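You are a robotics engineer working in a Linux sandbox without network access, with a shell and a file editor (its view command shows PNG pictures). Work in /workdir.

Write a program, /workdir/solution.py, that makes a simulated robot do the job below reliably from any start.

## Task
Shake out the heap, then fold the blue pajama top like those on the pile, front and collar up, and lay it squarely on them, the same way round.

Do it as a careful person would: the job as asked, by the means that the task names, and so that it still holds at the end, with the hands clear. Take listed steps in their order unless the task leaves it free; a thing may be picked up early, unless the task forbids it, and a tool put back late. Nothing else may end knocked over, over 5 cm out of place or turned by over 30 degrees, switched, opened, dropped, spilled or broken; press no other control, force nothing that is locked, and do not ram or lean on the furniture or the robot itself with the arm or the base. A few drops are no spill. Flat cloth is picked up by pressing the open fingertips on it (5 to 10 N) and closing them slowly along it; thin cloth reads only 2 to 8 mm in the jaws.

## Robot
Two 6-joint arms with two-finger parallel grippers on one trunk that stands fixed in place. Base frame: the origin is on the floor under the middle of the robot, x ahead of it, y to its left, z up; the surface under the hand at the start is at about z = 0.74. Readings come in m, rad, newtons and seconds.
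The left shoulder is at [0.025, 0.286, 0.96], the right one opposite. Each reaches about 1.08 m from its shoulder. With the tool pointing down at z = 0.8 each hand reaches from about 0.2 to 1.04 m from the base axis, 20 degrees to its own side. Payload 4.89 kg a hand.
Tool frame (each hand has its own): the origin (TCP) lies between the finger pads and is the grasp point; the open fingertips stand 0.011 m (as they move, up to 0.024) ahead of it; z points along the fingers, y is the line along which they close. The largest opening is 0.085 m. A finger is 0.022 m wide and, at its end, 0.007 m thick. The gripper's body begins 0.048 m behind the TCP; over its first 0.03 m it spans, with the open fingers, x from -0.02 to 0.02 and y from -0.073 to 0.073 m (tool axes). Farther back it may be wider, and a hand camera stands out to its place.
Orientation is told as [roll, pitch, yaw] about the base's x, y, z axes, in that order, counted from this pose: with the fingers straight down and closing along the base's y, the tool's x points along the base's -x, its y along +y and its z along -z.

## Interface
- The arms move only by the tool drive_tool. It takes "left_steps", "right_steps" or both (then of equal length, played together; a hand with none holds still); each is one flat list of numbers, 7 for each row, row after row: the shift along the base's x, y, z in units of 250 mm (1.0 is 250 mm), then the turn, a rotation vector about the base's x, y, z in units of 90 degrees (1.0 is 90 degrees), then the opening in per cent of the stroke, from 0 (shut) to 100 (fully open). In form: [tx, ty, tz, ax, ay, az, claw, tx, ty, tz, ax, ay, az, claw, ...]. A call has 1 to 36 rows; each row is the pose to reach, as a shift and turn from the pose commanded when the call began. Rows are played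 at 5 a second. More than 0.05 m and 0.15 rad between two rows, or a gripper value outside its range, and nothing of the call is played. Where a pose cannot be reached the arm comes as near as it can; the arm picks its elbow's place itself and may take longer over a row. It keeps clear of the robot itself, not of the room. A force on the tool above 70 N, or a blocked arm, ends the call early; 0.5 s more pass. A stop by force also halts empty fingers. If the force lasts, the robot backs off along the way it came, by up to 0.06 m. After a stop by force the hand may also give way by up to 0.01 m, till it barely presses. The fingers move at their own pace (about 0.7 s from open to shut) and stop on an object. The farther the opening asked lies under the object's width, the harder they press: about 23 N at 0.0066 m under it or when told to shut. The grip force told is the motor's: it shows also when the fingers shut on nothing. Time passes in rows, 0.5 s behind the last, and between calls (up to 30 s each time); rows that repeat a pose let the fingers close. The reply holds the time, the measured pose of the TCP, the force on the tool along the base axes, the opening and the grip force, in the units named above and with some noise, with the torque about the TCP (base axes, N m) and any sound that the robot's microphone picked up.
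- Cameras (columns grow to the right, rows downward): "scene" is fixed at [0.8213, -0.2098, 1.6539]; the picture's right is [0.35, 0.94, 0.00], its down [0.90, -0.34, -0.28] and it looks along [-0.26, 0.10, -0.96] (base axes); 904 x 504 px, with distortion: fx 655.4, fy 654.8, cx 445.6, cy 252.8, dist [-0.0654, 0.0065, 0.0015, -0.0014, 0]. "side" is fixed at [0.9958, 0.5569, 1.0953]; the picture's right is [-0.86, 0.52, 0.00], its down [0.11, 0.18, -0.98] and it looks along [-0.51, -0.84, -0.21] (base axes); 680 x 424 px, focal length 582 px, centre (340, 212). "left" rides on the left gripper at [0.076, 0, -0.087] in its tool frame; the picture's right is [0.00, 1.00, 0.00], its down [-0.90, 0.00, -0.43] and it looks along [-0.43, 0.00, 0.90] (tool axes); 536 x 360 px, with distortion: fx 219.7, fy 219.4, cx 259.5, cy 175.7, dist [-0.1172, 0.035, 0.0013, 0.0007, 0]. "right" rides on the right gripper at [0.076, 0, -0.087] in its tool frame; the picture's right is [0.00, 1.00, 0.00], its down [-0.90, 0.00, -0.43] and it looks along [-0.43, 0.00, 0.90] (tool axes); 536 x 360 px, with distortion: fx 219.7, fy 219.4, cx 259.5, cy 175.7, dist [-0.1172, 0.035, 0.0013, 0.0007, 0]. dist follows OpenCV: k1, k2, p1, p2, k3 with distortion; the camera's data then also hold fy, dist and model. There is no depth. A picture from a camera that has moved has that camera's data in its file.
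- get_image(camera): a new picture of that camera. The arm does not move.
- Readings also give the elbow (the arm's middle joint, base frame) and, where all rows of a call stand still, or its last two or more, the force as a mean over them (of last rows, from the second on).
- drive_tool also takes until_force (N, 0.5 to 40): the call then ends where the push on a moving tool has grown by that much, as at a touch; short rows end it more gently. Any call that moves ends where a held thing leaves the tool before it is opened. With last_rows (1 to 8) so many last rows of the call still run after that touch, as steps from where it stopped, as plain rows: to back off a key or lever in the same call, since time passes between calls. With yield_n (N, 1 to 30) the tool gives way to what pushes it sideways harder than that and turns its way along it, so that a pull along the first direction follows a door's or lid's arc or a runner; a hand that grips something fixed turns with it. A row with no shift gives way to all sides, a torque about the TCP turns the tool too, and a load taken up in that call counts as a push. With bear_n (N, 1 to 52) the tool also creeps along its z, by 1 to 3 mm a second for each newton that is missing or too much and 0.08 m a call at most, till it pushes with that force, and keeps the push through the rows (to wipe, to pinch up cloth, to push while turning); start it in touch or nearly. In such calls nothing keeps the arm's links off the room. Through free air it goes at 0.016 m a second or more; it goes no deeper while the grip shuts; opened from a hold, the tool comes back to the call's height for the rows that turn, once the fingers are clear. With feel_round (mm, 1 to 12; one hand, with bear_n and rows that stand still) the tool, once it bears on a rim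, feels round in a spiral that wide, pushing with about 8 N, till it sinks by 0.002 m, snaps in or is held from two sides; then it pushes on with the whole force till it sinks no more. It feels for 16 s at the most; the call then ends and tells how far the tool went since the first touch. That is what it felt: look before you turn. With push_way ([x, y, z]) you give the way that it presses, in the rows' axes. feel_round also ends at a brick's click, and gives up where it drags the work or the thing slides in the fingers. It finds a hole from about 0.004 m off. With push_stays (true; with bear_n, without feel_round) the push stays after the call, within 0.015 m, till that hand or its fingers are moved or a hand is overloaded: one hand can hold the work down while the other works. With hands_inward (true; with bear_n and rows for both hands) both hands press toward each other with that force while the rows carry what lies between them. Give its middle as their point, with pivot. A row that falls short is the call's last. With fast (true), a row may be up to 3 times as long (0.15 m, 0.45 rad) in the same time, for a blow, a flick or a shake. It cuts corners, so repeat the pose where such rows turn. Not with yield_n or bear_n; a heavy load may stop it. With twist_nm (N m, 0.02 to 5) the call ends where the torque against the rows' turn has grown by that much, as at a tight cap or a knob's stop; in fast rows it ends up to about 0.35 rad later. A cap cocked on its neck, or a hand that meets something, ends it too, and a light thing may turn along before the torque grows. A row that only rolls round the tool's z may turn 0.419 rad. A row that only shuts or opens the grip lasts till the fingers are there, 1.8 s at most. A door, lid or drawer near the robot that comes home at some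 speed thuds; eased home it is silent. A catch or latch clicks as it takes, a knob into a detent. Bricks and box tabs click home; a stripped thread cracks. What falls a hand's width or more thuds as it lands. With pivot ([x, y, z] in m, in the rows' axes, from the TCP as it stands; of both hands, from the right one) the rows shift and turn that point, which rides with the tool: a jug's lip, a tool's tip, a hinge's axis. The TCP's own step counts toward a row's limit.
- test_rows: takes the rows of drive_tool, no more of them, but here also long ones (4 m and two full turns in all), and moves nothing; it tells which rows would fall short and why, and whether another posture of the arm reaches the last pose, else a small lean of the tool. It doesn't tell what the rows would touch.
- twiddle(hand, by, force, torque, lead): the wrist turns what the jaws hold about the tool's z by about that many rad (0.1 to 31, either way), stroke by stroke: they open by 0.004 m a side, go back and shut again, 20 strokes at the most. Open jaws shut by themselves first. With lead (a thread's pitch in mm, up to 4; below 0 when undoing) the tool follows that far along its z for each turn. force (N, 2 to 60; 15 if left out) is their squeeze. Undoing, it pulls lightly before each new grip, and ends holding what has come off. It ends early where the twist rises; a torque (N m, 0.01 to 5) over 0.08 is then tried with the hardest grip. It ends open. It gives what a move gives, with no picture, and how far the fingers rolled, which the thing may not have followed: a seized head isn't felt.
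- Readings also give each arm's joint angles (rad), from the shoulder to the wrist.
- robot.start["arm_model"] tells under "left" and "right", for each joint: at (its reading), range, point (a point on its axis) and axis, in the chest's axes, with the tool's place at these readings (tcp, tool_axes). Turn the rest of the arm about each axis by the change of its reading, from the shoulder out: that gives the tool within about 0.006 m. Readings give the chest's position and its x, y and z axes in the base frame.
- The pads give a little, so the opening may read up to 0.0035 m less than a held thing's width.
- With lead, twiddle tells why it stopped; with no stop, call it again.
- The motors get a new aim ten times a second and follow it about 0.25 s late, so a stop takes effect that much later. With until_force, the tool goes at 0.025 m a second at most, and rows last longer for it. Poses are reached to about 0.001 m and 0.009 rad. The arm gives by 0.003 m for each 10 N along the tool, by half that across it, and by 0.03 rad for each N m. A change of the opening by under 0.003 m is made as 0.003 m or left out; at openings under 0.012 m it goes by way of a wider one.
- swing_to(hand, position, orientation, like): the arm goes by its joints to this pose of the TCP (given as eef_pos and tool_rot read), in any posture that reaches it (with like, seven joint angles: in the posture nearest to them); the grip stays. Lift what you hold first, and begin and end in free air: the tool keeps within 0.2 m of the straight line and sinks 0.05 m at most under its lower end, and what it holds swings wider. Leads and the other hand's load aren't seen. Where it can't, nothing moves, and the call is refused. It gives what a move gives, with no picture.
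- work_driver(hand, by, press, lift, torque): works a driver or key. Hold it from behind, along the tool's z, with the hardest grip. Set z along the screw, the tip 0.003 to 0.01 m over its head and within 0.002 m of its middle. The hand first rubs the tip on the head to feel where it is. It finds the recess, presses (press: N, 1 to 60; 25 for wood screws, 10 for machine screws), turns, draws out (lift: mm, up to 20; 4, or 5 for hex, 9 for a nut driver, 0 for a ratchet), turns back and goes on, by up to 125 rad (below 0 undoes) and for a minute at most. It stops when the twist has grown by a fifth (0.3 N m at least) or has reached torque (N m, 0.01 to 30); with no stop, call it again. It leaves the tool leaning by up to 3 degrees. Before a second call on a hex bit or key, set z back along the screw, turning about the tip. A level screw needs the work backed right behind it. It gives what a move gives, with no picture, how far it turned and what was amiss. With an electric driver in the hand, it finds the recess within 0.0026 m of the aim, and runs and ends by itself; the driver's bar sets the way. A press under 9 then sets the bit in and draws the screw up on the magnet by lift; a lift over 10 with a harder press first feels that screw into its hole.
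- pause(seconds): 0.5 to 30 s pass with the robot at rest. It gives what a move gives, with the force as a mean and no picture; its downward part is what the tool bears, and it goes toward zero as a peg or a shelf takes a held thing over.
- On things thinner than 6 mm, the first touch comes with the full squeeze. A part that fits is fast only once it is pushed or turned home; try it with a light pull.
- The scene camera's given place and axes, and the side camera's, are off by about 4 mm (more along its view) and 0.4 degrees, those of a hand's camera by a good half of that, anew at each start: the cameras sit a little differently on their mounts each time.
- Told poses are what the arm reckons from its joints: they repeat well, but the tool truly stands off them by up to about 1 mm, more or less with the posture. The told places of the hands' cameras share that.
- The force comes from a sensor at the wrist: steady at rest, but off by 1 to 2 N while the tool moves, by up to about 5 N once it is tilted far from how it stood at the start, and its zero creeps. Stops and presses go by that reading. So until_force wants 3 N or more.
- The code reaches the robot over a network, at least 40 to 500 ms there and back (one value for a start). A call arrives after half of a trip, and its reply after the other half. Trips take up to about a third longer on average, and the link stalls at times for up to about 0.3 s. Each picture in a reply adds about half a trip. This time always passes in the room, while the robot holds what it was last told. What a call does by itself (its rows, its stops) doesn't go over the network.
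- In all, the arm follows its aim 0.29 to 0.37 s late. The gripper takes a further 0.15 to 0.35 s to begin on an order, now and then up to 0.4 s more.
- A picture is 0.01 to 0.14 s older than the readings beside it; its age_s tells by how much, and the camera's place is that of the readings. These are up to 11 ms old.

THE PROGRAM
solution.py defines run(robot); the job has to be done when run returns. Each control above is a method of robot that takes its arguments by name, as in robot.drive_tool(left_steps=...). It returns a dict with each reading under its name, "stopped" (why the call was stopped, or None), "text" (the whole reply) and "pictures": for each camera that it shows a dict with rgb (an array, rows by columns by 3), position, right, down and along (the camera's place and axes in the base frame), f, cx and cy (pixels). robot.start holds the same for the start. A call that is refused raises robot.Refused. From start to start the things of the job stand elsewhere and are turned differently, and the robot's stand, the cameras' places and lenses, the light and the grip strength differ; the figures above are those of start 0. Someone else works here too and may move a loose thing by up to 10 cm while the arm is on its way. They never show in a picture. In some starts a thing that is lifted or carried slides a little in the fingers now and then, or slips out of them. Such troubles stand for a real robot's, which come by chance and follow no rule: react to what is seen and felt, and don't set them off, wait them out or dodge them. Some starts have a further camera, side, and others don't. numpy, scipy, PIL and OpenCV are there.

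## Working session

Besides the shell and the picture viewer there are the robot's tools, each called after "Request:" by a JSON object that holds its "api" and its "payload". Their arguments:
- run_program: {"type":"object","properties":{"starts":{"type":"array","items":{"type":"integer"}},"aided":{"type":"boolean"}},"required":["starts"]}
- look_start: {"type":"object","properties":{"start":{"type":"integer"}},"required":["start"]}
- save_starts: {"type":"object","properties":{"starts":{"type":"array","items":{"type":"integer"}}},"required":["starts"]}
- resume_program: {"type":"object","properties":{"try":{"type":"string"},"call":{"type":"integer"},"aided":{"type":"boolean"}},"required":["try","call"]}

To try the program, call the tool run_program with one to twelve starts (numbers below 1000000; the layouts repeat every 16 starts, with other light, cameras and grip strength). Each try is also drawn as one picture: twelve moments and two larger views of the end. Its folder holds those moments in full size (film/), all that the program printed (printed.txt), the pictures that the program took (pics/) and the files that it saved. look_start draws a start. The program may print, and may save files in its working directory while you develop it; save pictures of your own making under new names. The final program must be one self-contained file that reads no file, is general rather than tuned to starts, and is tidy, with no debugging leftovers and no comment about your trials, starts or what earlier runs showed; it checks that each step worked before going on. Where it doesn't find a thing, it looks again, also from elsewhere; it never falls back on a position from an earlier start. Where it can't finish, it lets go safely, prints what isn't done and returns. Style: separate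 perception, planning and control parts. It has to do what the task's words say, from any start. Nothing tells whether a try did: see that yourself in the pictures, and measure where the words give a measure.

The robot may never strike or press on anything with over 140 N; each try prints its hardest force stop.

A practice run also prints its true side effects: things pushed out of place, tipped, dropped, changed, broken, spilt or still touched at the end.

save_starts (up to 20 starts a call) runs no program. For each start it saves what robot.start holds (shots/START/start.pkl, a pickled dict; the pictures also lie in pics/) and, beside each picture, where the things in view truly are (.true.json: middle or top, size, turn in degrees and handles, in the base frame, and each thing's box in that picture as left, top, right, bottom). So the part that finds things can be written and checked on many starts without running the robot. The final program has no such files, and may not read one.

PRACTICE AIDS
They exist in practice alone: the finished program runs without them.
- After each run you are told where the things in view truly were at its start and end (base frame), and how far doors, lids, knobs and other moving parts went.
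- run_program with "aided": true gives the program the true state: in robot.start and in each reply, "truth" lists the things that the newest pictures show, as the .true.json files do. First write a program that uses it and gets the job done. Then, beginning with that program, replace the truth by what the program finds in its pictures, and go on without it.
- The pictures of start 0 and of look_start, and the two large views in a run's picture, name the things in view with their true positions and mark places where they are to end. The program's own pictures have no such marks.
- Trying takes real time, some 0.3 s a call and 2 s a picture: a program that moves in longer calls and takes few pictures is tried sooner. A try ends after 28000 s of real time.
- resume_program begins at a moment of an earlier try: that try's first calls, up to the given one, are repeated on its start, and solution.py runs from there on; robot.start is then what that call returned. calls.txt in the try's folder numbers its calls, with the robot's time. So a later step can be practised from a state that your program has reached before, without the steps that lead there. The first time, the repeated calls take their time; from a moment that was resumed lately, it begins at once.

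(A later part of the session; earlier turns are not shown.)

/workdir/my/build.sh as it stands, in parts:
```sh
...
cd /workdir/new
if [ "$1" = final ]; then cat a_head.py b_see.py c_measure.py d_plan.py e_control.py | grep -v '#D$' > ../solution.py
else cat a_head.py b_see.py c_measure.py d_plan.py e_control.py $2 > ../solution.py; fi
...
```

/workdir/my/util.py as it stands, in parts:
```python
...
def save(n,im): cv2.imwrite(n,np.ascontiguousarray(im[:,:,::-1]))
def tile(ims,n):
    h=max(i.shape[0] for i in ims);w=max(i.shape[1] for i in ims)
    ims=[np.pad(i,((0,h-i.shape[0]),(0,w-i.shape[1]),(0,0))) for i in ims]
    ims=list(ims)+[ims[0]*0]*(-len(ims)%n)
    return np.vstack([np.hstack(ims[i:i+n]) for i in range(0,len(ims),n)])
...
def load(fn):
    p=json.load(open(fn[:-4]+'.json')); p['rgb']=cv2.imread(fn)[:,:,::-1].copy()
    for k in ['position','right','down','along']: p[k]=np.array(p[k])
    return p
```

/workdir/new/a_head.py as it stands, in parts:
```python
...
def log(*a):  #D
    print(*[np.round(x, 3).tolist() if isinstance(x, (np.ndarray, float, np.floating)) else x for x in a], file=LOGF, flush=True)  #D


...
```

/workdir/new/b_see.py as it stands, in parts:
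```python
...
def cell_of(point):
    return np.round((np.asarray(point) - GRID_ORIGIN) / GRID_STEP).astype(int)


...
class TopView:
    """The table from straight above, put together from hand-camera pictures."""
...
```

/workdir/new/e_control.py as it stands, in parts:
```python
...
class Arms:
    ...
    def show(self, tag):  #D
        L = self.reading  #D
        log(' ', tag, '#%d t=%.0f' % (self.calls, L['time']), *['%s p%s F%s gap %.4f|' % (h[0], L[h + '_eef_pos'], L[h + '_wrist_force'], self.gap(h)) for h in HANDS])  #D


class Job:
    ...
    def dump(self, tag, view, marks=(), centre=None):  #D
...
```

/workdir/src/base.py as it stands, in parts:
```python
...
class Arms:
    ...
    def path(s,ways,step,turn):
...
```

View /workdir/my/m0.png

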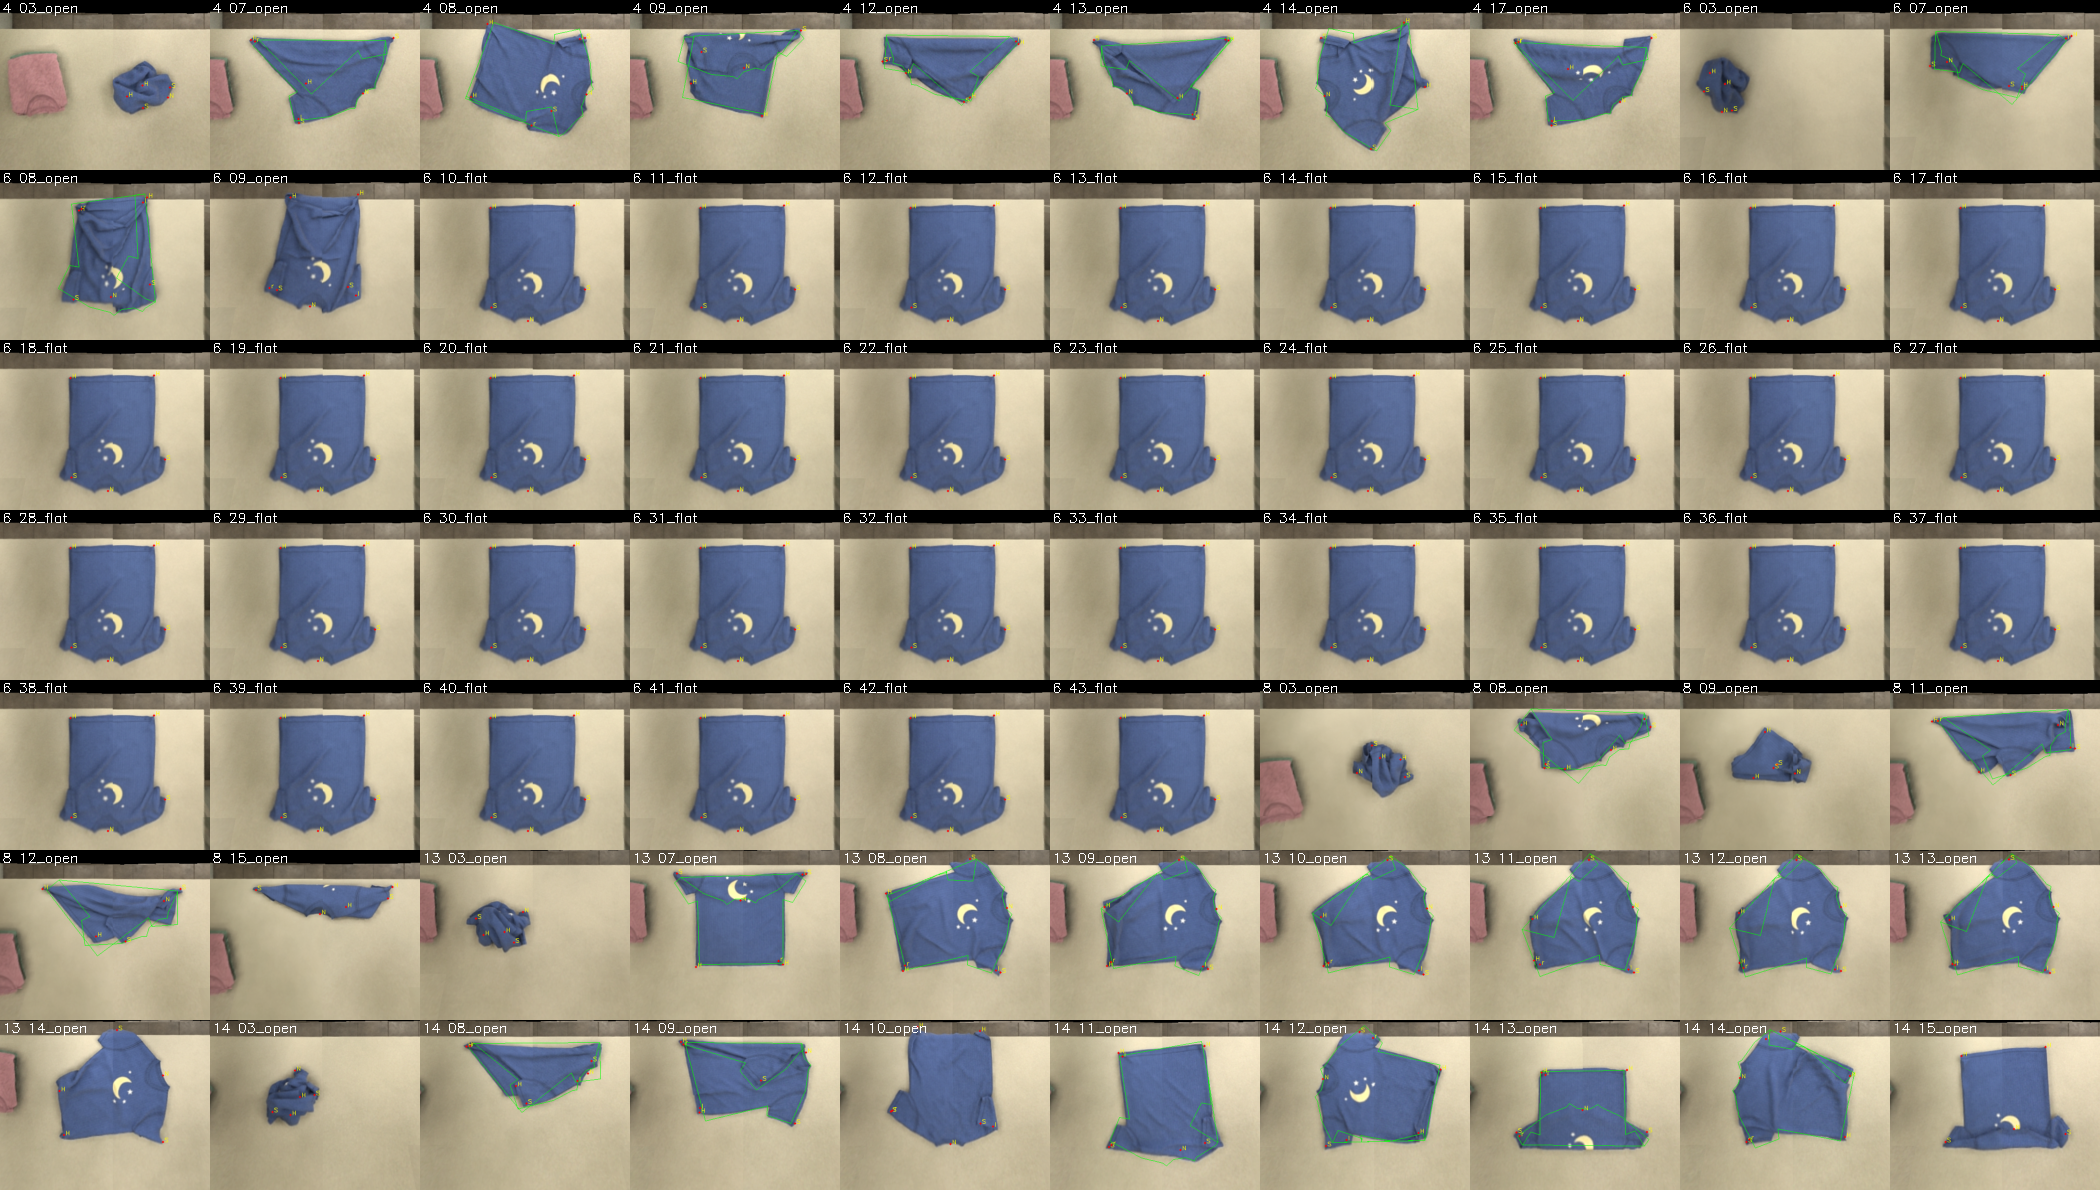

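View /workdir/runs/008_start7/film.png

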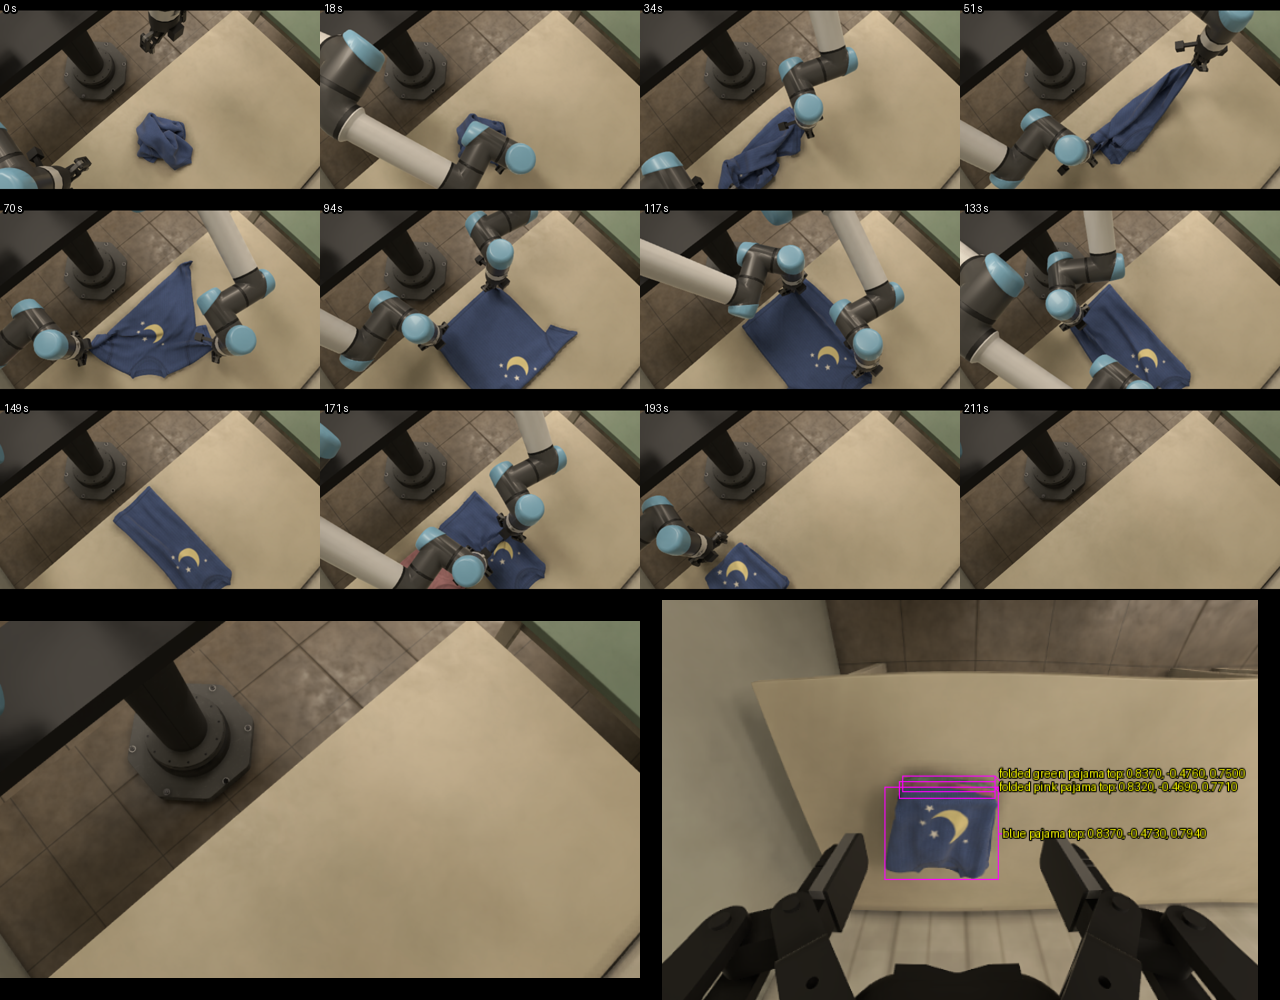

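```bash
cd /workdir/runs/008_start7; ls pics | grep png | tail -8; tail -30 calls.txt | cut -c1-150; which gcc cc g++ clang tcc rustc; python3 -c "import numba" ; python3 -c "import mujoco"; pip list 2>/dev/null | head -40; cat /workdir/shots/0/pics/*scene.true.json | head -80
```

```text
071_right.png
077_right.png
079_left.png
080_right.png
088_right.png
090_right.png
096_right.png
102_right.png
52 152.5 s drive_tool
53 154.8 s drive_tool
54 154.9 s get_image
55 156.6 s drive_tool
56 159.2 s drive_tool
57 161.7 s drive_tool
58 163.5 s drive_tool
59 163.6 s get_image
60 165.6 s drive_tool
61 165.6 s get_image
62 165.7 s get_image
63 170.9 s drive_tool
64 178.8 s drive_tool
65 182.4 s drive_tool
66 184.7 s drive_tool
67 187.8 s drive_tool
68 187.9 s get_image
69 189.0 s drive_tool
70 189.1 s get_image
71 190.4 s drive_tool
72 193.4 s drive_tool
73 196.0 s drive_tool
74 197.6 s drive_tool
75 197.7 s get_image
76 199.8 s drive_tool
77 202.8 s drive_tool
78 206.0 s drive_tool
79 208.4 s drive_tool
80 208.5 s get_image
81 210.7 s drive_tool
{"time_s": 0.0, "things": [{"name": "blue pajama top", "centre": [0.736, -0.118, 0.772], "corners": [[0.873, -0.142, 0.744], [0.786, -0.024, 0.748], [0.65, -0.049, 0.797], [0.683, -0.21, 0.749]], "top_z": 0.834, "own_corners": [[0.676, -0.141, 0.741], [0.747, -0.114, 0.741], [0.851, -0.151, 0.741], [0.727, -0.201, 0.741]], "lies_open": 0.18, "neck": [0.832, -0.187, 0.743], "box": [411, 274, 564, 459]}, {"name": "folded pink pajama top", "centre": [0.748, -0.624, 0.771], "size": [0.215, 0.244, 0.021], "yaw": -77.0, "tilt": 0, "foot_top_z": [0.761, 0.781], "box": [27, 389, 229, 520]}, {"name": "folded green pajama top", "centre": [0.75, -0.625, 0.75], "size": [0.215, 0.244, 0.021], "yaw": -80.0, "tilt": 0, "foot_top_z": [0.738, 0.762], "box":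 [34, 390, 196, 460]}]}which: no gcc in (/usr/local/sbin:/usr/local/bin:/usr/sbin:/usr/bin:/sbin:/bin)
which: no cc in (/usr/local/sbin:/usr/local/bin:/usr/sbin:/usr/bin:/sbin:/bin)
which: no g++ in (/usr/local/sbin:/usr/local/bin:/usr/sbin:/usr/bin:/sbin:/bin)
which: no clang in (/usr/local/sbin:/usr/local/bin:/usr/sbin:/usr/bin:/sbin:/bin)
which: no tcc in (/usr/local/sbin:/usr/local/bin:/usr/sbin:/usr/bin:/sbin:/bin)
which: no rustc in (/usr/local/sbin:/usr/local/bin:/usr/sbin:/usr/bin:/sbin:/bin)
Traceback (most recent call last):
  File "<string>", line 1, in <module>
    import numba
ModuleNotFoundError: No module named 'numba'
```

```bash
cd /workdir/my; ls ../runs/008_start5/pics ../runs/008_start9/pics | grep png | tr '\n' ' '; python3 - <<'E'
import cv2,glob,numpy as np
from util import *
ims=[]
for s,n in [(5,4),(7,3),(9,3)]:
    fs=sorted(glob.glob(f'/workdir/runs/008_start{s}/pics/*right.png'))
    for f in [fs[-n],fs[-2],fs[-1]]:
        im=cv2.imread(f)[:,:,::-1][40:260,130:390]
        im=cv2.resize(im,None,fx=2.4,fy=2.4,interpolation=cv2.INTER_CUBIC)
        cv2.putText(im,f[-25:],(5,16),0,0.5,(255,0,0),1);ims.append(im)
save('/workdir/my/m0.png',tile(ims,3))
E
```

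```text
000_left.png 000_right.png 000_scene.png 000_side.png 002_left.png 003_right.png 009_right.png 011_left.png 012_right.png 017_left.png 022_right.png 027_left.png 036_left.png 037_right.png 046_left.png 047_right.png 055_left.png 056_right.png 064_left.png 065_right.png 071_left.png 072_right.png 077_left.png 078_right.png 081_right.png 087_right.png 092_right.png 095_left.png 096_right.png 103_right.png 105_right.png 111_right.png 117_right.png 122_right.png 000_left.png 000_right.png 000_scene.png 000_side.png 002_left.png 003_right.png 009_right.png 011_left.png 012_right.png 018_left.png 019_right.png 024_left.png 029_right.png 038_left.png 039_right.png 048_left.png 049_right.png 054_right.png 058_left.png 066_left.png 067_right.png 075_left.png 076_right.png 084_left.png 085_right.png 090_left.png 091_right.png 096_left.png 097_right.png 100_right.png 106_right.png 111_right.png 114_left.png 115_right.png 122_right.png 124_right.png 130_right.png 136_right.png 
```

View /workdir/my/m0.png

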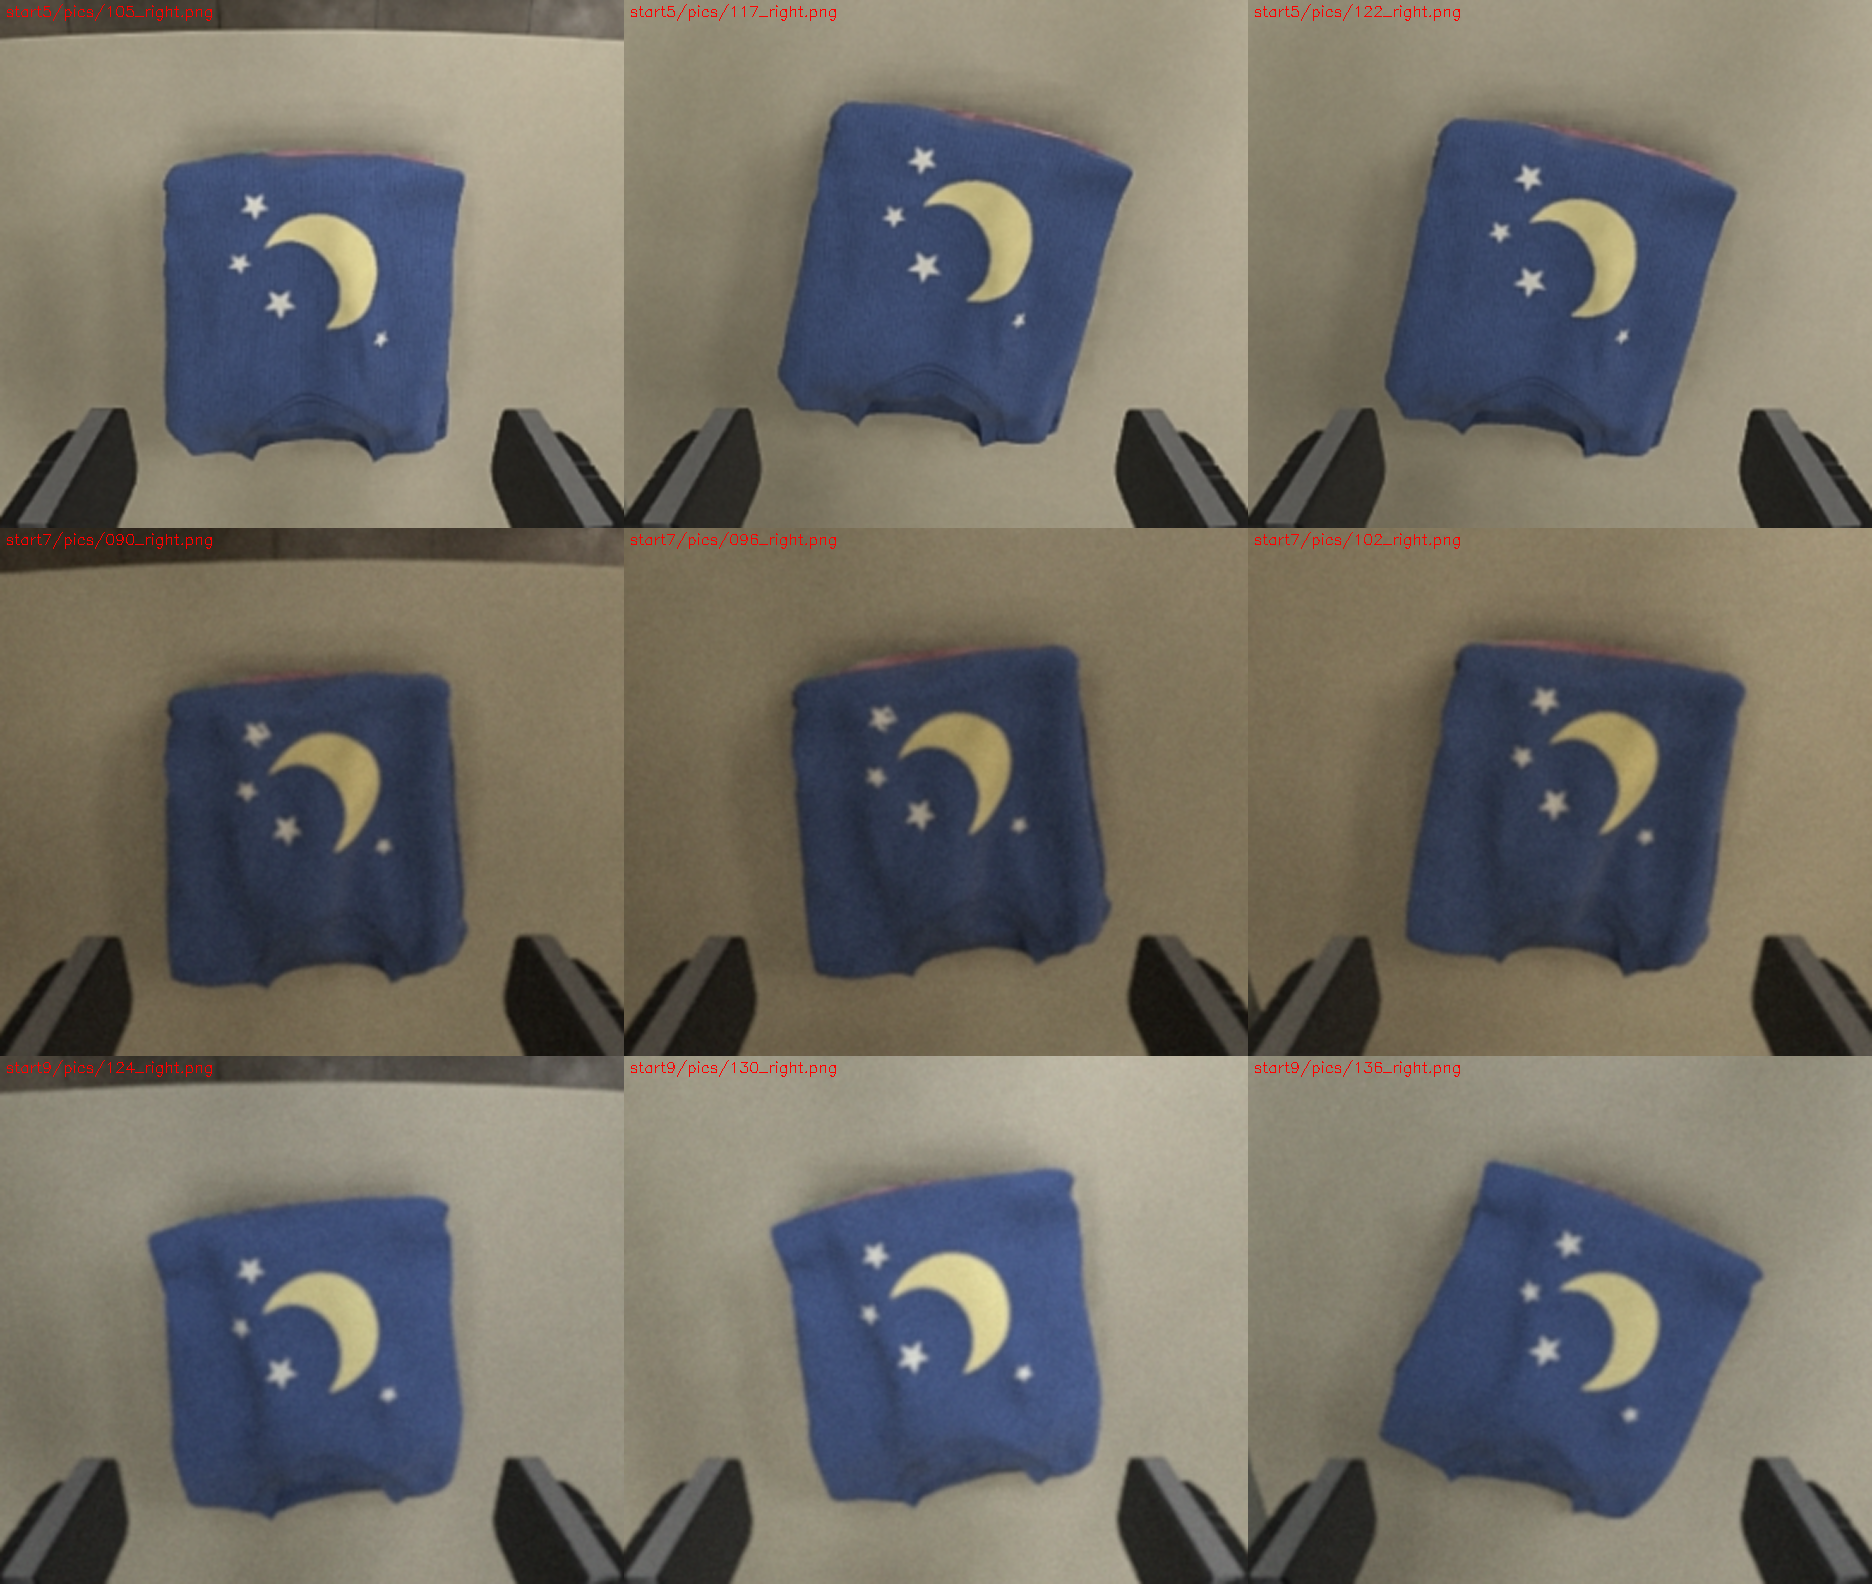

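```bash
cd /workdir/runs/008_start7; python3 - <<'E'
import re
for s in (7,5):
    t0=0;out=[]
    marks={}
    for l in open(f'/workdir/runs/008_start{s}/log.txt'):
        m=re.match(r'\s*(\S+(?: \w+)?) #(\d+)',l)
        if m: marks[int(m[2])]=marks.get(int(m[2]),'')+m[1]
    for l in open(f'/workdir/runs/008_start{s}/calls.txt'):
        p=l.split()
        if not p[0].isdigit(): continue
        t=float(p[1]);out.append(f'{p[0]}:{p[3][0]}{t-t0:.1f}'+(f'[{marks[int(p[0])]}]' if int(p[0]) in marks else ''));t0=t
    print(' '.join(out));print()
E
head -5 calls.txt; cat /workdir/my/dry.py; cat /workdir/my/fake.py | head -120
```

```text
1:d2.5 2:g0.0 3:g0.1[v01 start] 4:d2.3 5:d3.3 6:d2.1 7:g0.0[v02 pile] 8:d2.7 9:g0.0 10:g0.1[v03 open] 11:d5.1[pinched] 12:d7.5 13:g0.0[v04 trail] 14:d8.6[pinched] 15:d7.7 16:g0.1[v05 trail] 17:d8.6[pinched] 18:d2.9 19:d1.4[taut] 20:d8.4 21:d2.1 22:g0.1 23:g0.1[v06 open] 24:d4.6[pinched] 25:d2.0 26:d2.7[taut] 27:d7.1 28:d2.9 29:g0.0 30:g0.1[v07 open] 31:d9.4[pinched] 32:d3.3 33:d1.8[taut] 34:d6.5 35:d1.6 36:g0.1 37:g0.1[v08 flat] 38:d9.1[pinched] 39:d5.2 40:d1.9 41:g0.0 42:g0.1[v09 side] 43:d8.9[pinched] 44:d5.2 45:d1.9 46:g0.1 47:g0.0[v10 side] 48:d2.8 49:g0.0[v11 pile] 50:d3.3 51:d2.9 52:d3.2 53:d2.3 54:g0.1[v12 pile] 55:d1.7 56:d2.6 57:d2.5 58:d1.8 59:g0.1[v13 pile] 60:d2.0 61:g0.0 62:g0.1[v14 strip] 63:d5.2[pinched] 64:d7.9 65:d3.6 66:d2.3 67:d3.1 68:g0.1[v15 laid] 69:d1.1 70:g0.1 71:d1.3 72:d3.0 73:d2.6 74:d1.6 75:g0.1[v16 pile] 76:d2.1 77:d3.0 78:d3.2 79:d2.4 80:g0.1[v17 pile] 81:d2.2

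1:d2.7 2:g0.3 3:g0.5[v01 start] 4:d3.6 5:d3.6 6:d1.7 7:g0.4[v02 pile] 8:d3.4 9:g0.3 10:g0.5[v03 open] 11:d10.0[pinched] 12:d8.0 13:g0.3[v04 trail] 14:d5.5[pinched] 15:d8.0 16:g0.3[v05 trail] 17:d9.0[pinched] 18:d8.0 19:g0.3[v06 trail] 20:d4.8[pinched] 21:d3.2 22:d2.5[taut] 23:d8.3 24:d3.5 25:g0.3 26:g0.5[v07 open] 27:d5.4[pinched] 28:d3.4 29:d3.2[taut] 30:d7.4 31:d2.4 32:g0.3 33:g0.5[v08 open] 34:d14.5[pinched] 35:d2.9 36:d2.8[taut] 37:d7.4 38:d3.5 39:g0.3 40:g0.4[v09 open] 41:d9.7[pinched] 42:d3.4 43:d2.0[taut] 44:d6.6 45:d2.0 46:g0.4 47:g0.4[v10 flat] 48:d9.4[pinched] 49:d7.2 50:d3.1 51:g0.3 52:g0.5[v11 side] 53:d9.3[pinched] 54:d6.3 55:d2.4 56:g0.3 57:g0.5[v12 side] 58:d2.7 59:g0.3[v13 pile] 60:d2.6 61:d3.3 62:d4.4 63:d2.6 64:g0.3[v14 pile] 65:d2.1 66:d3.0 67:d2.8 68:d2.0 69:g0.3[v15 pile] 70:d2.2 71:g0.4 72:g0.5[v16 strip] 73:d8.4[pinched] 74:d8.3 75:d3.0 76:d2.6 77:d2.4 78:g0.3[v17 laid] 79:d1.7 80:g0.3 81:d1.8 82:d3.2 83:d2.8 84:d1.8 85:g0.3[v18 pile] 86:d2.8 87:d3.3 88:d4.4 89:d2.6 90:g0.3[v19 pile] 91:d1.8 92:d3.3 93:d2.0 94:d1.8 95:g0.3[v20 pile] 96:d2.0

1 2.5 s drive_tool
2 2.5 s get_image
3 2.6 s get_image
4 4.9 s drive_tool
5 8.2 s drive_tool
import sys,os
sys.path.insert(0,'/workdir/my');sys.path.insert(0,'/workdir');os.makedirs('/tmp/fk',exist_ok=True);os.chdir('/tmp/fk');os.system('rm -f *')
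import fake,kin,solution as S,util,glob,numpy as np,cv2,time,json
class W:
    def __init__(s,n):
        s.f=fake.Fake(n);T=json.load(open(glob.glob(f'/workdir/shots/{n}/pics/*scene.true.json')[0]));T=T if isinstance(T,list) else T['things']
        s.pile=S.Frame(T[1]['centre'][:2],np.radians(T[1]['yaw']+90));s.edge=0.57 if n in(4,6,8) else 0.52
        s.polys=[np.array(T[0]['centre'][:2])+0.1*np.array([S.direction(a) for a in np.arange(0,6.2,1.26)])];s.motif=None;s.loaded=False;s.draw()
        old=s.f.drive_tool;s.clear=9
        def dt(**k):
            r=old(**k)
            if all(q is not None for q in s.f.q.values()):
                P=[]
                for h in S.HANDS:
                    p,A,pts,ax=kin.fk(h,s.f.q[h],True);pts=np.vstack([pts[2:],p-0.1*A[:,2]]);P.append(np.vstack([np.linspace(a,b,12) for a,b in zip(pts,pts[1:])]))
                s.clear=min(s.clear,np.linalg.norm(P[0][:,None]-P[1],axis=2).min())
            return r
        s.f.drive_tool=dt
    def draw(s):
        p=dict(position=np.array([0.8,0,3.]),right=np.array([0,1.,0]),down=np.array([1.,0,0]),along=np.array([0,0,-1.]),f=1130.,cx=600,cy=300)
        im=np.full((600,1200,3),(200,188,158),np.uint8);im[:int(300+(s.edge-0.8)*501)]=(100,90,80)
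        def fill(P,c): cv2.fillPoly(im,[util.project(p,np.c_[P,np.full(len(P),.745)]).astype(np.int32)],c)
        fill(np.array([s.pile.point(a*.122,b*.108) for a,b in((1,1),(1,-1),(-1,-1),(-1,1))]),(60,75,125) if s.loaded else (190,120,125))
        for P in s.polys: fill(P,(60,75,125))
        if s.motif is not None: fill(s.motif+0.03*np.array([[1,1],[1,-1],[-1,-1],[-1,1]]),(240,230,150))
        p['rgb']=im;s.f.world=p
pp=S.push_paths
def hook(pile,push):
    a=w.pile.heading+push.quarters*np.pi/2+push.turn/2;w.pile=S.Frame(w.pile.origin+push.travel*S.direction(a),w.pile.heading+push.turn);w.draw()
    P=pp(pile,push);print('   push',np.round(push,2),'->',w.pile.origin.round(3),round(w.pile.heading,2),'lean %.2f'%np.arccos(-P[1][0].aims['right'].rotation.apply(S.DOWN)[2]));return P
S.push_paths=hook
S.collar_is_at_far_end=lambda *a:True
fit=S.ShapeFitter();S.ShapeFitter=lambda:fit
for n in map(int,sys.argv[2:]):
    w=W(n);J=S.Job(w.f);J.get_bearings();print('==',n,J.place.edge,J.place.pile.frame.origin,J.place.pile[1:],w.f.t)
    J.make_room()
    hem=max(w.edge+0.01,0.555);flat=S.OUTLINE+[hem+0.23,0]
    if 'o' in sys.argv[1]:
        J.hang_from_corners(J.survey());print('hang',w.f.t)
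        for rot,front in ((0,1),(0,0),(1.57,1),(-1.57,1),(1.57,0),(3.14,1),(3.14,0),(0.6,1),(2.4,1)):
            c=np.array([w.edge+0.26,0]);w.polys=[S.OUTLINE@S.turning(rot).T+c];w.motif=c+0.085*S.direction(rot) if front else None;w.draw()
            v=J.survey();lay=J.choose_lay(v,S.Upright.through_collar(v),[]);t=w.f.t;w.clear=9
            if lay: J.arms.pinch(lay.grips);J.spread(lay,0.3)
            print(rot,front,lay and (lay.name,lay.toward,[g.point.round(2) for g in lay.grips.values()]),round(w.f.t-t),'clear %.2f'%w.clear)
    w.polys=[np.c_[flat[:,0],flat[:,1].clip(-.21,.21)]];w.motif=np.array([hem+0.3,0]);w.draw()
    top=J.shake_out()
    for side in (1,-1):
        g,p=S.plan_side_fold(top,side,0.088);w.clear=9;J.arms.pinch(g);J.arms.move(p);J.survey();print('side',w.f.t,'clear %.2f'%w.clear,[round(x.tilt,2) for x in g.values()])
    w.polys=[np.c_[flat[:,0],flat[:,1].clip(-.097,.097)]];w.draw();w.clear=9
    print(J.lay_on_pile(J.check_strip(S.Upright(J.survey(),top.frame))),w.f.t,'clear %.2f'%w.clear)
    w.polys=[];w.motif=None;w.loaded=True;w.draw();J.tidy_up();print('end',w.f.t,time.process_time())
    if 't' in sys.argv[1]: J.take_off_pile.__func__(type('X',(S.Job,),{'locate_pile':lambda *a:0})) if 0 else None
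# dry run: kinematic robot with still pictures, to catch crashes and bad rows before a slow run
import sys,pickle,numpy as np,os,time
sys.path.insert(0,'/workdir/my')
from scipy.spatial.transform import Rotation as Rot
import kin,util,cv2
class Refused(Exception): pass
class Fake:
    Refused=Refused
    def __init__(s,n):
        s.start=util.start(n);s.t=0
        s.p={h:np.array(s.start[h+'_eef_pos']) for h in('left','right')};s.r={h:Rot.from_euler('xyz',s.start[h+'_tool_rot']) for h in s.p};s.g={h:100 for h in s.p}
        s.q={h:None for h in s.p};s.world=s.start['pictures']['scene']
    def reply(s):
        d={'stopped':None,'text':'','time':s.t,'pictures':{}}
        for h in s.p:
            d[h+'_eef_pos']=s.p[h].round(4).tolist();d[h+'_tool_rot']=s.r[h].as_euler('xyz').tolist();d[h+'_wrist_force']=[0,0,0];d[h+'_finger_gap']=max(0.004,s.g[h]*0.00085);d[h+'_finger_force']=20*(s.g[h]<1)
        return d
    def drive_tool(s,left_steps=None,right_steps=None,fast=False,**k):
        for h,st in(('left',left_steps),('right',right_steps)):
            if st is None: continue
            a=np.array(st).reshape(-1,7);assert 1<=len(a)<=36
            p0,r0=s.p[h],s.r[h]
            for i,row in enumerate(a):
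                p=p0+row[:3]*.25;r=Rot.from_rotvec(row[3:6]*np.pi/2)*r0
                m=3 if fast else 1
                assert np.linalg.norm(p-s.p[h])<=0.05*m+1e-6 and (r*s.r[h].inv()).magnitude()<=0.15*m+1e-6,(h,i)
                assert 0<=row[6]<=100
                q,e=kin.ik(h,p,r,s.q[h],it=20)
                if e>2e-3: print('IK short',h,p.round(3),r.as_euler('xyz').round(2),q.round(2),round(e,3))
                elif s.q[h] is not None and np.abs(q-s.q[h]).max()>0.7: print('IK jump',h,p.round(3),s.q[h].round(2),q.round(2))
                s.q[h]=q;s.p[h],s.r[h],s.g[h]=p,r,row[6]
        s.t+=len(a)*.2+.7
        return s.reply()
    def get_image(s,camera):
        d=s.reply();p=dict(s.start['pictures'][camera]);s.t+=.3
        if camera in s.p:
            R=s.r[camera].as_matrix()@kin.DOWN
            p['position']=s.p[camera]+R@[.076,0,-.087];p['right']=R@[0,1,0];p['down']=R@[-.902,0,-.432];p['along']=R@[-.432,0,.902];p['dist']=np.zeros(5)
            v,u=np.mgrid[:360,:536];D=((u-p['cx'])/p['f'])[...,None]*p['right']+((v-p['cy'])/p['fy'])[...,None]*p['down']+p['along']
            W=p['position']+D*((0.745-p['position'][2])/np.minimum(D[...,2],-1e-3))[...,None]
            uv=np.nan_to_num(util.project(s.world,W),nan=-9).astype(np.float32);p['rgb']=cv2.remap(s.world['rgb'],uv[...,0],uv[...,1],cv2.INTER_LINEAR,borderMode=cv2.BORDER_REPLICATE)
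        d['pictures']={camera:p};return d
if __name__=='__main__':
    os.makedirs('/tmp/fk',exist_ok=True);os.chdir('/tmp/fk');os.system('rm -f *')
    sys.path.insert(0,'/workdir');import solution
    for n in sys.argv[1:]:
        f=Fake(int(n));t=time.process_time()
        try: solution.run(f)
        except solution.Lost as e: print('Lost',e)
        print(n,'sim',f.t,'cpu',time.process_time()-t)
```

```bash
cd /workdir/my; cat mkset.py; echo ------; cat tset.py; echo -----; cat util.py; ls ../runs/008_start0/pics | head -30; cat ../runs/008_start0/pics/002_left.json
```

```text
# pairs of hand pictures taken from the survey pose, with the truth logged beside them
import sys,glob,re,pickle,os,ast
sys.path.insert(0,'/workdir/my')
from util import *
out=[]
for d in sorted(glob.glob('/workdir/runs/00[45]_start*')):
    fs=sorted(glob.glob(d+'/pics/*.png'));pairs=[]
    for a,b in zip(fs,fs[1:]):
        if a.endswith('left.png') and b.endswith('right.png') and int(os.path.basename(b)[:3])==int(os.path.basename(a)[:3])+1: pairs.append((a,b))
    L=[l for l in open(d+'/log.txt') if re.match(r'(start|open|side|half) # ',l)] if '005' in d else []
    print(d[-12:],len(pairs),len(L))
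    if len(pairs)!=len(L): continue
    for k,((a,b),l) in enumerate(zip(pairs,L)):
        if l.startswith('open'): out.append(dict(name=d.split('start')[1]+'_%d'%k,files=(a,b),truth=ast.literal_eval(l[l.index('('):])))
pickle.dump(out,open('/workdir/my/set.pkl','wb'));print(len(out))
------
import sys,os,pickle,time
sys.path.insert(0,'/workdir/my');os.makedirs('/tmp/fk',exist_ok=True);os.chdir('/tmp/fk')
import util
exec(open('/workdir/new/a_head.py').read()+open('/workdir/new/b_see.py').read())
D=pickle.load(open('/workdir/my/set.pkl','rb'))
def view(d,z=0.745): return TopView([util.load(f) for f in d['files']],z)
if __name__=='__main__':
    F=ShapeFitter();prev=None
    for d in D:
        if d['truth'][0]==prev: continue
        prev=d['truth'][0];v=view(d);t=time.time();L=F.fit(v);T=np.array(d['truth'][0])[:,:2]
        def lab(c,i):
            if c is None: return '  - '
            e=np.linalg.norm(T[:2] if i in(0,3) else T[2:],axis=1) if 0 else np.linalg.norm((T[:2] if i in(0,3) else T[2:])-c.point,axis=1)
            return '%3d '%(e.min()*100)
        print('%-6s a%.3f open%.2f iou %.3f F%d m%2d '%(d['name'],v.area,d['truth'][2],L.match,L.front_up,v.motif_area*1e4),*[lab(c,i) for i,c in enumerate(L.corners)],end=' |' if 1 else '\n');print() if 1 else 0
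-----
import numpy as np, cv2, pickle, json
def project(p, P):
    d = np.asarray(P,float)-np.asarray(p['position'])
    z = d@np.asarray(p['along']); z=np.where(z>1e-3,z,np.nan)
    x = d@np.asarray(p['right'])/z; y = d@np.asarray(p['down'])/z
    k = p.get('dist')
    if k is not None:
        r2=x*x+y*y
        r2=np.where(r2<3.5,r2,np.nan)
        s=1+k[0]*r2+k[1]*r2*r2+k[4]*r2**3
        x,y = x*s+2*k[2]*x*y+k[3]*(r2+2*x*x), y*s+k[2]*(r2+2*y*y)+2*k[3]*x*y
    return np.stack([p['f']*x+p['cx'], p.get('fy',p['f'])*y+p['cy']],-1)
def top(p, x0=0.3,x1=1.4,y0=-1.0,y1=0.8,res=0.002,z=0.74):
    # rows: x increasing downward, cols: y increasing right (as seen in scene cam)
    X,Y=np.meshgrid(np.arange(x0,x1,res),np.arange(y0,y1,res),indexing='ij')
    uv=project(p,np.stack([X,Y,np.full_like(X,z)],-1)).astype(np.float32)
    uv=np.nan_to_num(uv,nan=-10)
    return cv2.remap(p['rgb'],uv[...,0],uv[...,1],cv2.INTER_CUBIC)
def grid(im,x0,y0,res,step=0.1,col=(255,255,0)):
    im=im.copy();h,w=im.shape[:2]
    for x in np.arange(np.ceil(x0/step)*step,x0+h*res,step):
        r=int(round((x-x0)/res)); cv2.putText(im,'%.1f'%x,(0,r),0,0.4,col,1)
        for y in np.arange(np.ceil(y0/step)*step,y0+w*res,step):
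            c=int(round((y-y0)/res)); cv2.circle(im,(c,r),1,col,-1)
    for y in np.arange(np.ceil(y0/step)*step,y0+w*res,step):
        c=int(round((y-y0)/res)); cv2.putText(im,'%.1f'%y,(c-10,10),0,0.35,col,1)
    return im
def save(n,im): cv2.imwrite(n,np.ascontiguousarray(im[:,:,::-1]))
def tile(ims,n):
    h=max(i.shape[0] for i in ims);w=max(i.shape[1] for i in ims)
    ims=[np.pad(i,((0,h-i.shape[0]),(0,w-i.shape[1]),(0,0))) for i in ims]
    ims=list(ims)+[ims[0]*0]*(-len(ims)%n)
    return np.vstack([np.hstack(ims[i:i+n]) for i in range(0,len(ims),n)])
def start(s): return pickle.load(open(f'/workdir/shots/{s}/start.pkl','rb'))
def load(fn):
    p=json.load(open(fn[:-4]+'.json')); p['rgb']=cv2.imread(fn)[:,:,::-1].copy()
    for k in ['position','right','down','along']: p[k]=np.array(p[k])
    return p
000_left.json
000_left.png
000_right.json
000_right.png
000_scene.json
000_scene.png
000_side.json
000_side.png
002_left.json
002_left.png
003_right.json
003_right.png
008_right.json
008_right.png
010_left.json
010_left.png
012_right.json
012_right.png
017_left.json
017_left.png
022_right.json
022_right.png
026_left.json
026_left.png
035_left.json
035_left.png
036_right.json
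036_right.png
045_left.json
045_left.png
{"position": [0.4927, 0.2497, 1.2456], "right": [0.0033, 1.0, -0.0025], "down": [0.8287, -0.0013, 0.5596], "along": [0.5596, -0.0039, -0.8287], "f": 219.7, "cx": 259.5, "cy": 175.7, "fy": 219.4, "dist": [-0.1172, 0.035, 0.0013, 0.0007, 0], "model": "radial", "age_s": 0.122}
```

```bash
cd /workdir/my; cat > mkset2.py <<'E'
# survey picture pairs of later runs, with truth and the lay that led there
import sys,glob,re,pickle,os,ast
out=[]
for d in sorted(sum([glob.glob('/workdir/runs/%s_start*'%r) for r in sys.argv[1].split(',')],[]),key=lambda d:(d.split('_')[0],int(d.split('start')[1]))):
    fs=sorted(glob.glob(d+'/pics/*.png'));gets=[int(l.split()[0]) for l in open(d+'/calls.txt') if 'get_image' in l]
    fs=[f for f in fs if not os.path.basename(f).startswith('000')]
    if len(fs)!=len(gets): print('mismatch',d,len(fs),len(gets));continue
    byc=dict(zip(gets,fs));last=None;prev=None
    for l in open(d+'/log.txt'):
        if l.startswith('edge'): edge=float(l.split()[1])
        if l.startswith('  ->'): last=l.split()[1].strip("(',")+('' if 'hang' in l else '+' if 'True' in l.split('[')[0] else '-')
        if 'MISHAP' in l: last='mishap'
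        m=re.match(r'v(\d+) (open|flat|side|strip) #(\d+)',l)
        if m:
            c=int(m[3]);truth=ast.literal_eval(l[l.index('('):l.rindex(')')+1]) if '(' in l else None
            if truth and prev==truth[0]: continue
            prev=truth and truth[0]
            out.append(dict(name=d.split('/')[-1][1:3]+'_'+d.split('start')[1]+'_'+m[1],tag=m[2],files=(byc[c-1],byc[c]),truth=truth,last=last,edge=edge))
pickle.dump(out,open('/workdir/my/set_%s.pkl'%sys.argv[1][:3],'wb'));print(len(out))
E
python3 mkset2.py 008
cat > show.py <<'E'
import sys,os,pickle,time
sys.path.insert(0,'/workdir/my');os.makedirs('/tmp/fk',exist_ok=True);os.chdir('/tmp/fk')
import util
exec(''.join(open('/workdir/new/%s.py'%n).read() for n in ('a_head','b_see','c_measure','d_plan')))
def view(d,z=0.745): return TopView([util.load(f) for f in d['files']],z)
def pic(d,v,marks=(),sc=1.0,txt=''):
    im=np.clip(v.image*1.25,0,255).astype(np.uint8)
    for p in getattr(v,'polys',()): cv2.polylines(im,[cell_of(p)[:,::-1].astype(np.int32)],True,(0,255,0),1)
    t=d['truth']
    for p,s in (list(zip(t[0]+[t[1]],'HHSSN')) if t else []):
        c=cell_of(p[:2]);cv2.circle(im,(int(c[1]),int(c[0])),2,(255,0,0),-1);cv2.putText(im,s,(int(c[1])+3,int(c[0])),0,0.45,(255,255,0),1)
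    for p,s in marks:
        c=cell_of(p[:2]);cv2.circle(im,(int(c[1]),int(c[0])),5,(0,255,255),1);cv2.putText(im,s,(int(c[1])-16,int(c[0])+14),0,0.5,(0,0,0),2)
    c=cell_of([0.78,0]);im=cv2.getRectSubPix(im,(360,300),(float(c[1]),float(c[0])))
    im=cv2.resize(im,None,fx=sc,fy=sc,interpolation=cv2.INTER_AREA);cv2.putText(im,d['name']+' '+str(d.get('last',''))+' '+txt,(2,12),0,0.45,(255,255,255),1);return im
E
python3 - <<'E'
exec(open('/workdir/my/show.py').read())
D=[d for d in pickle.load(open('/workdir/my/set_008.pkl','rb')) if d['last']=='hang']
util.save('/workdir/my/m0.png',util.tile([pic(d,view(d),sc=0.9)[:220] for d in D],6));print(len(D))
E
```

```text
91
22
```

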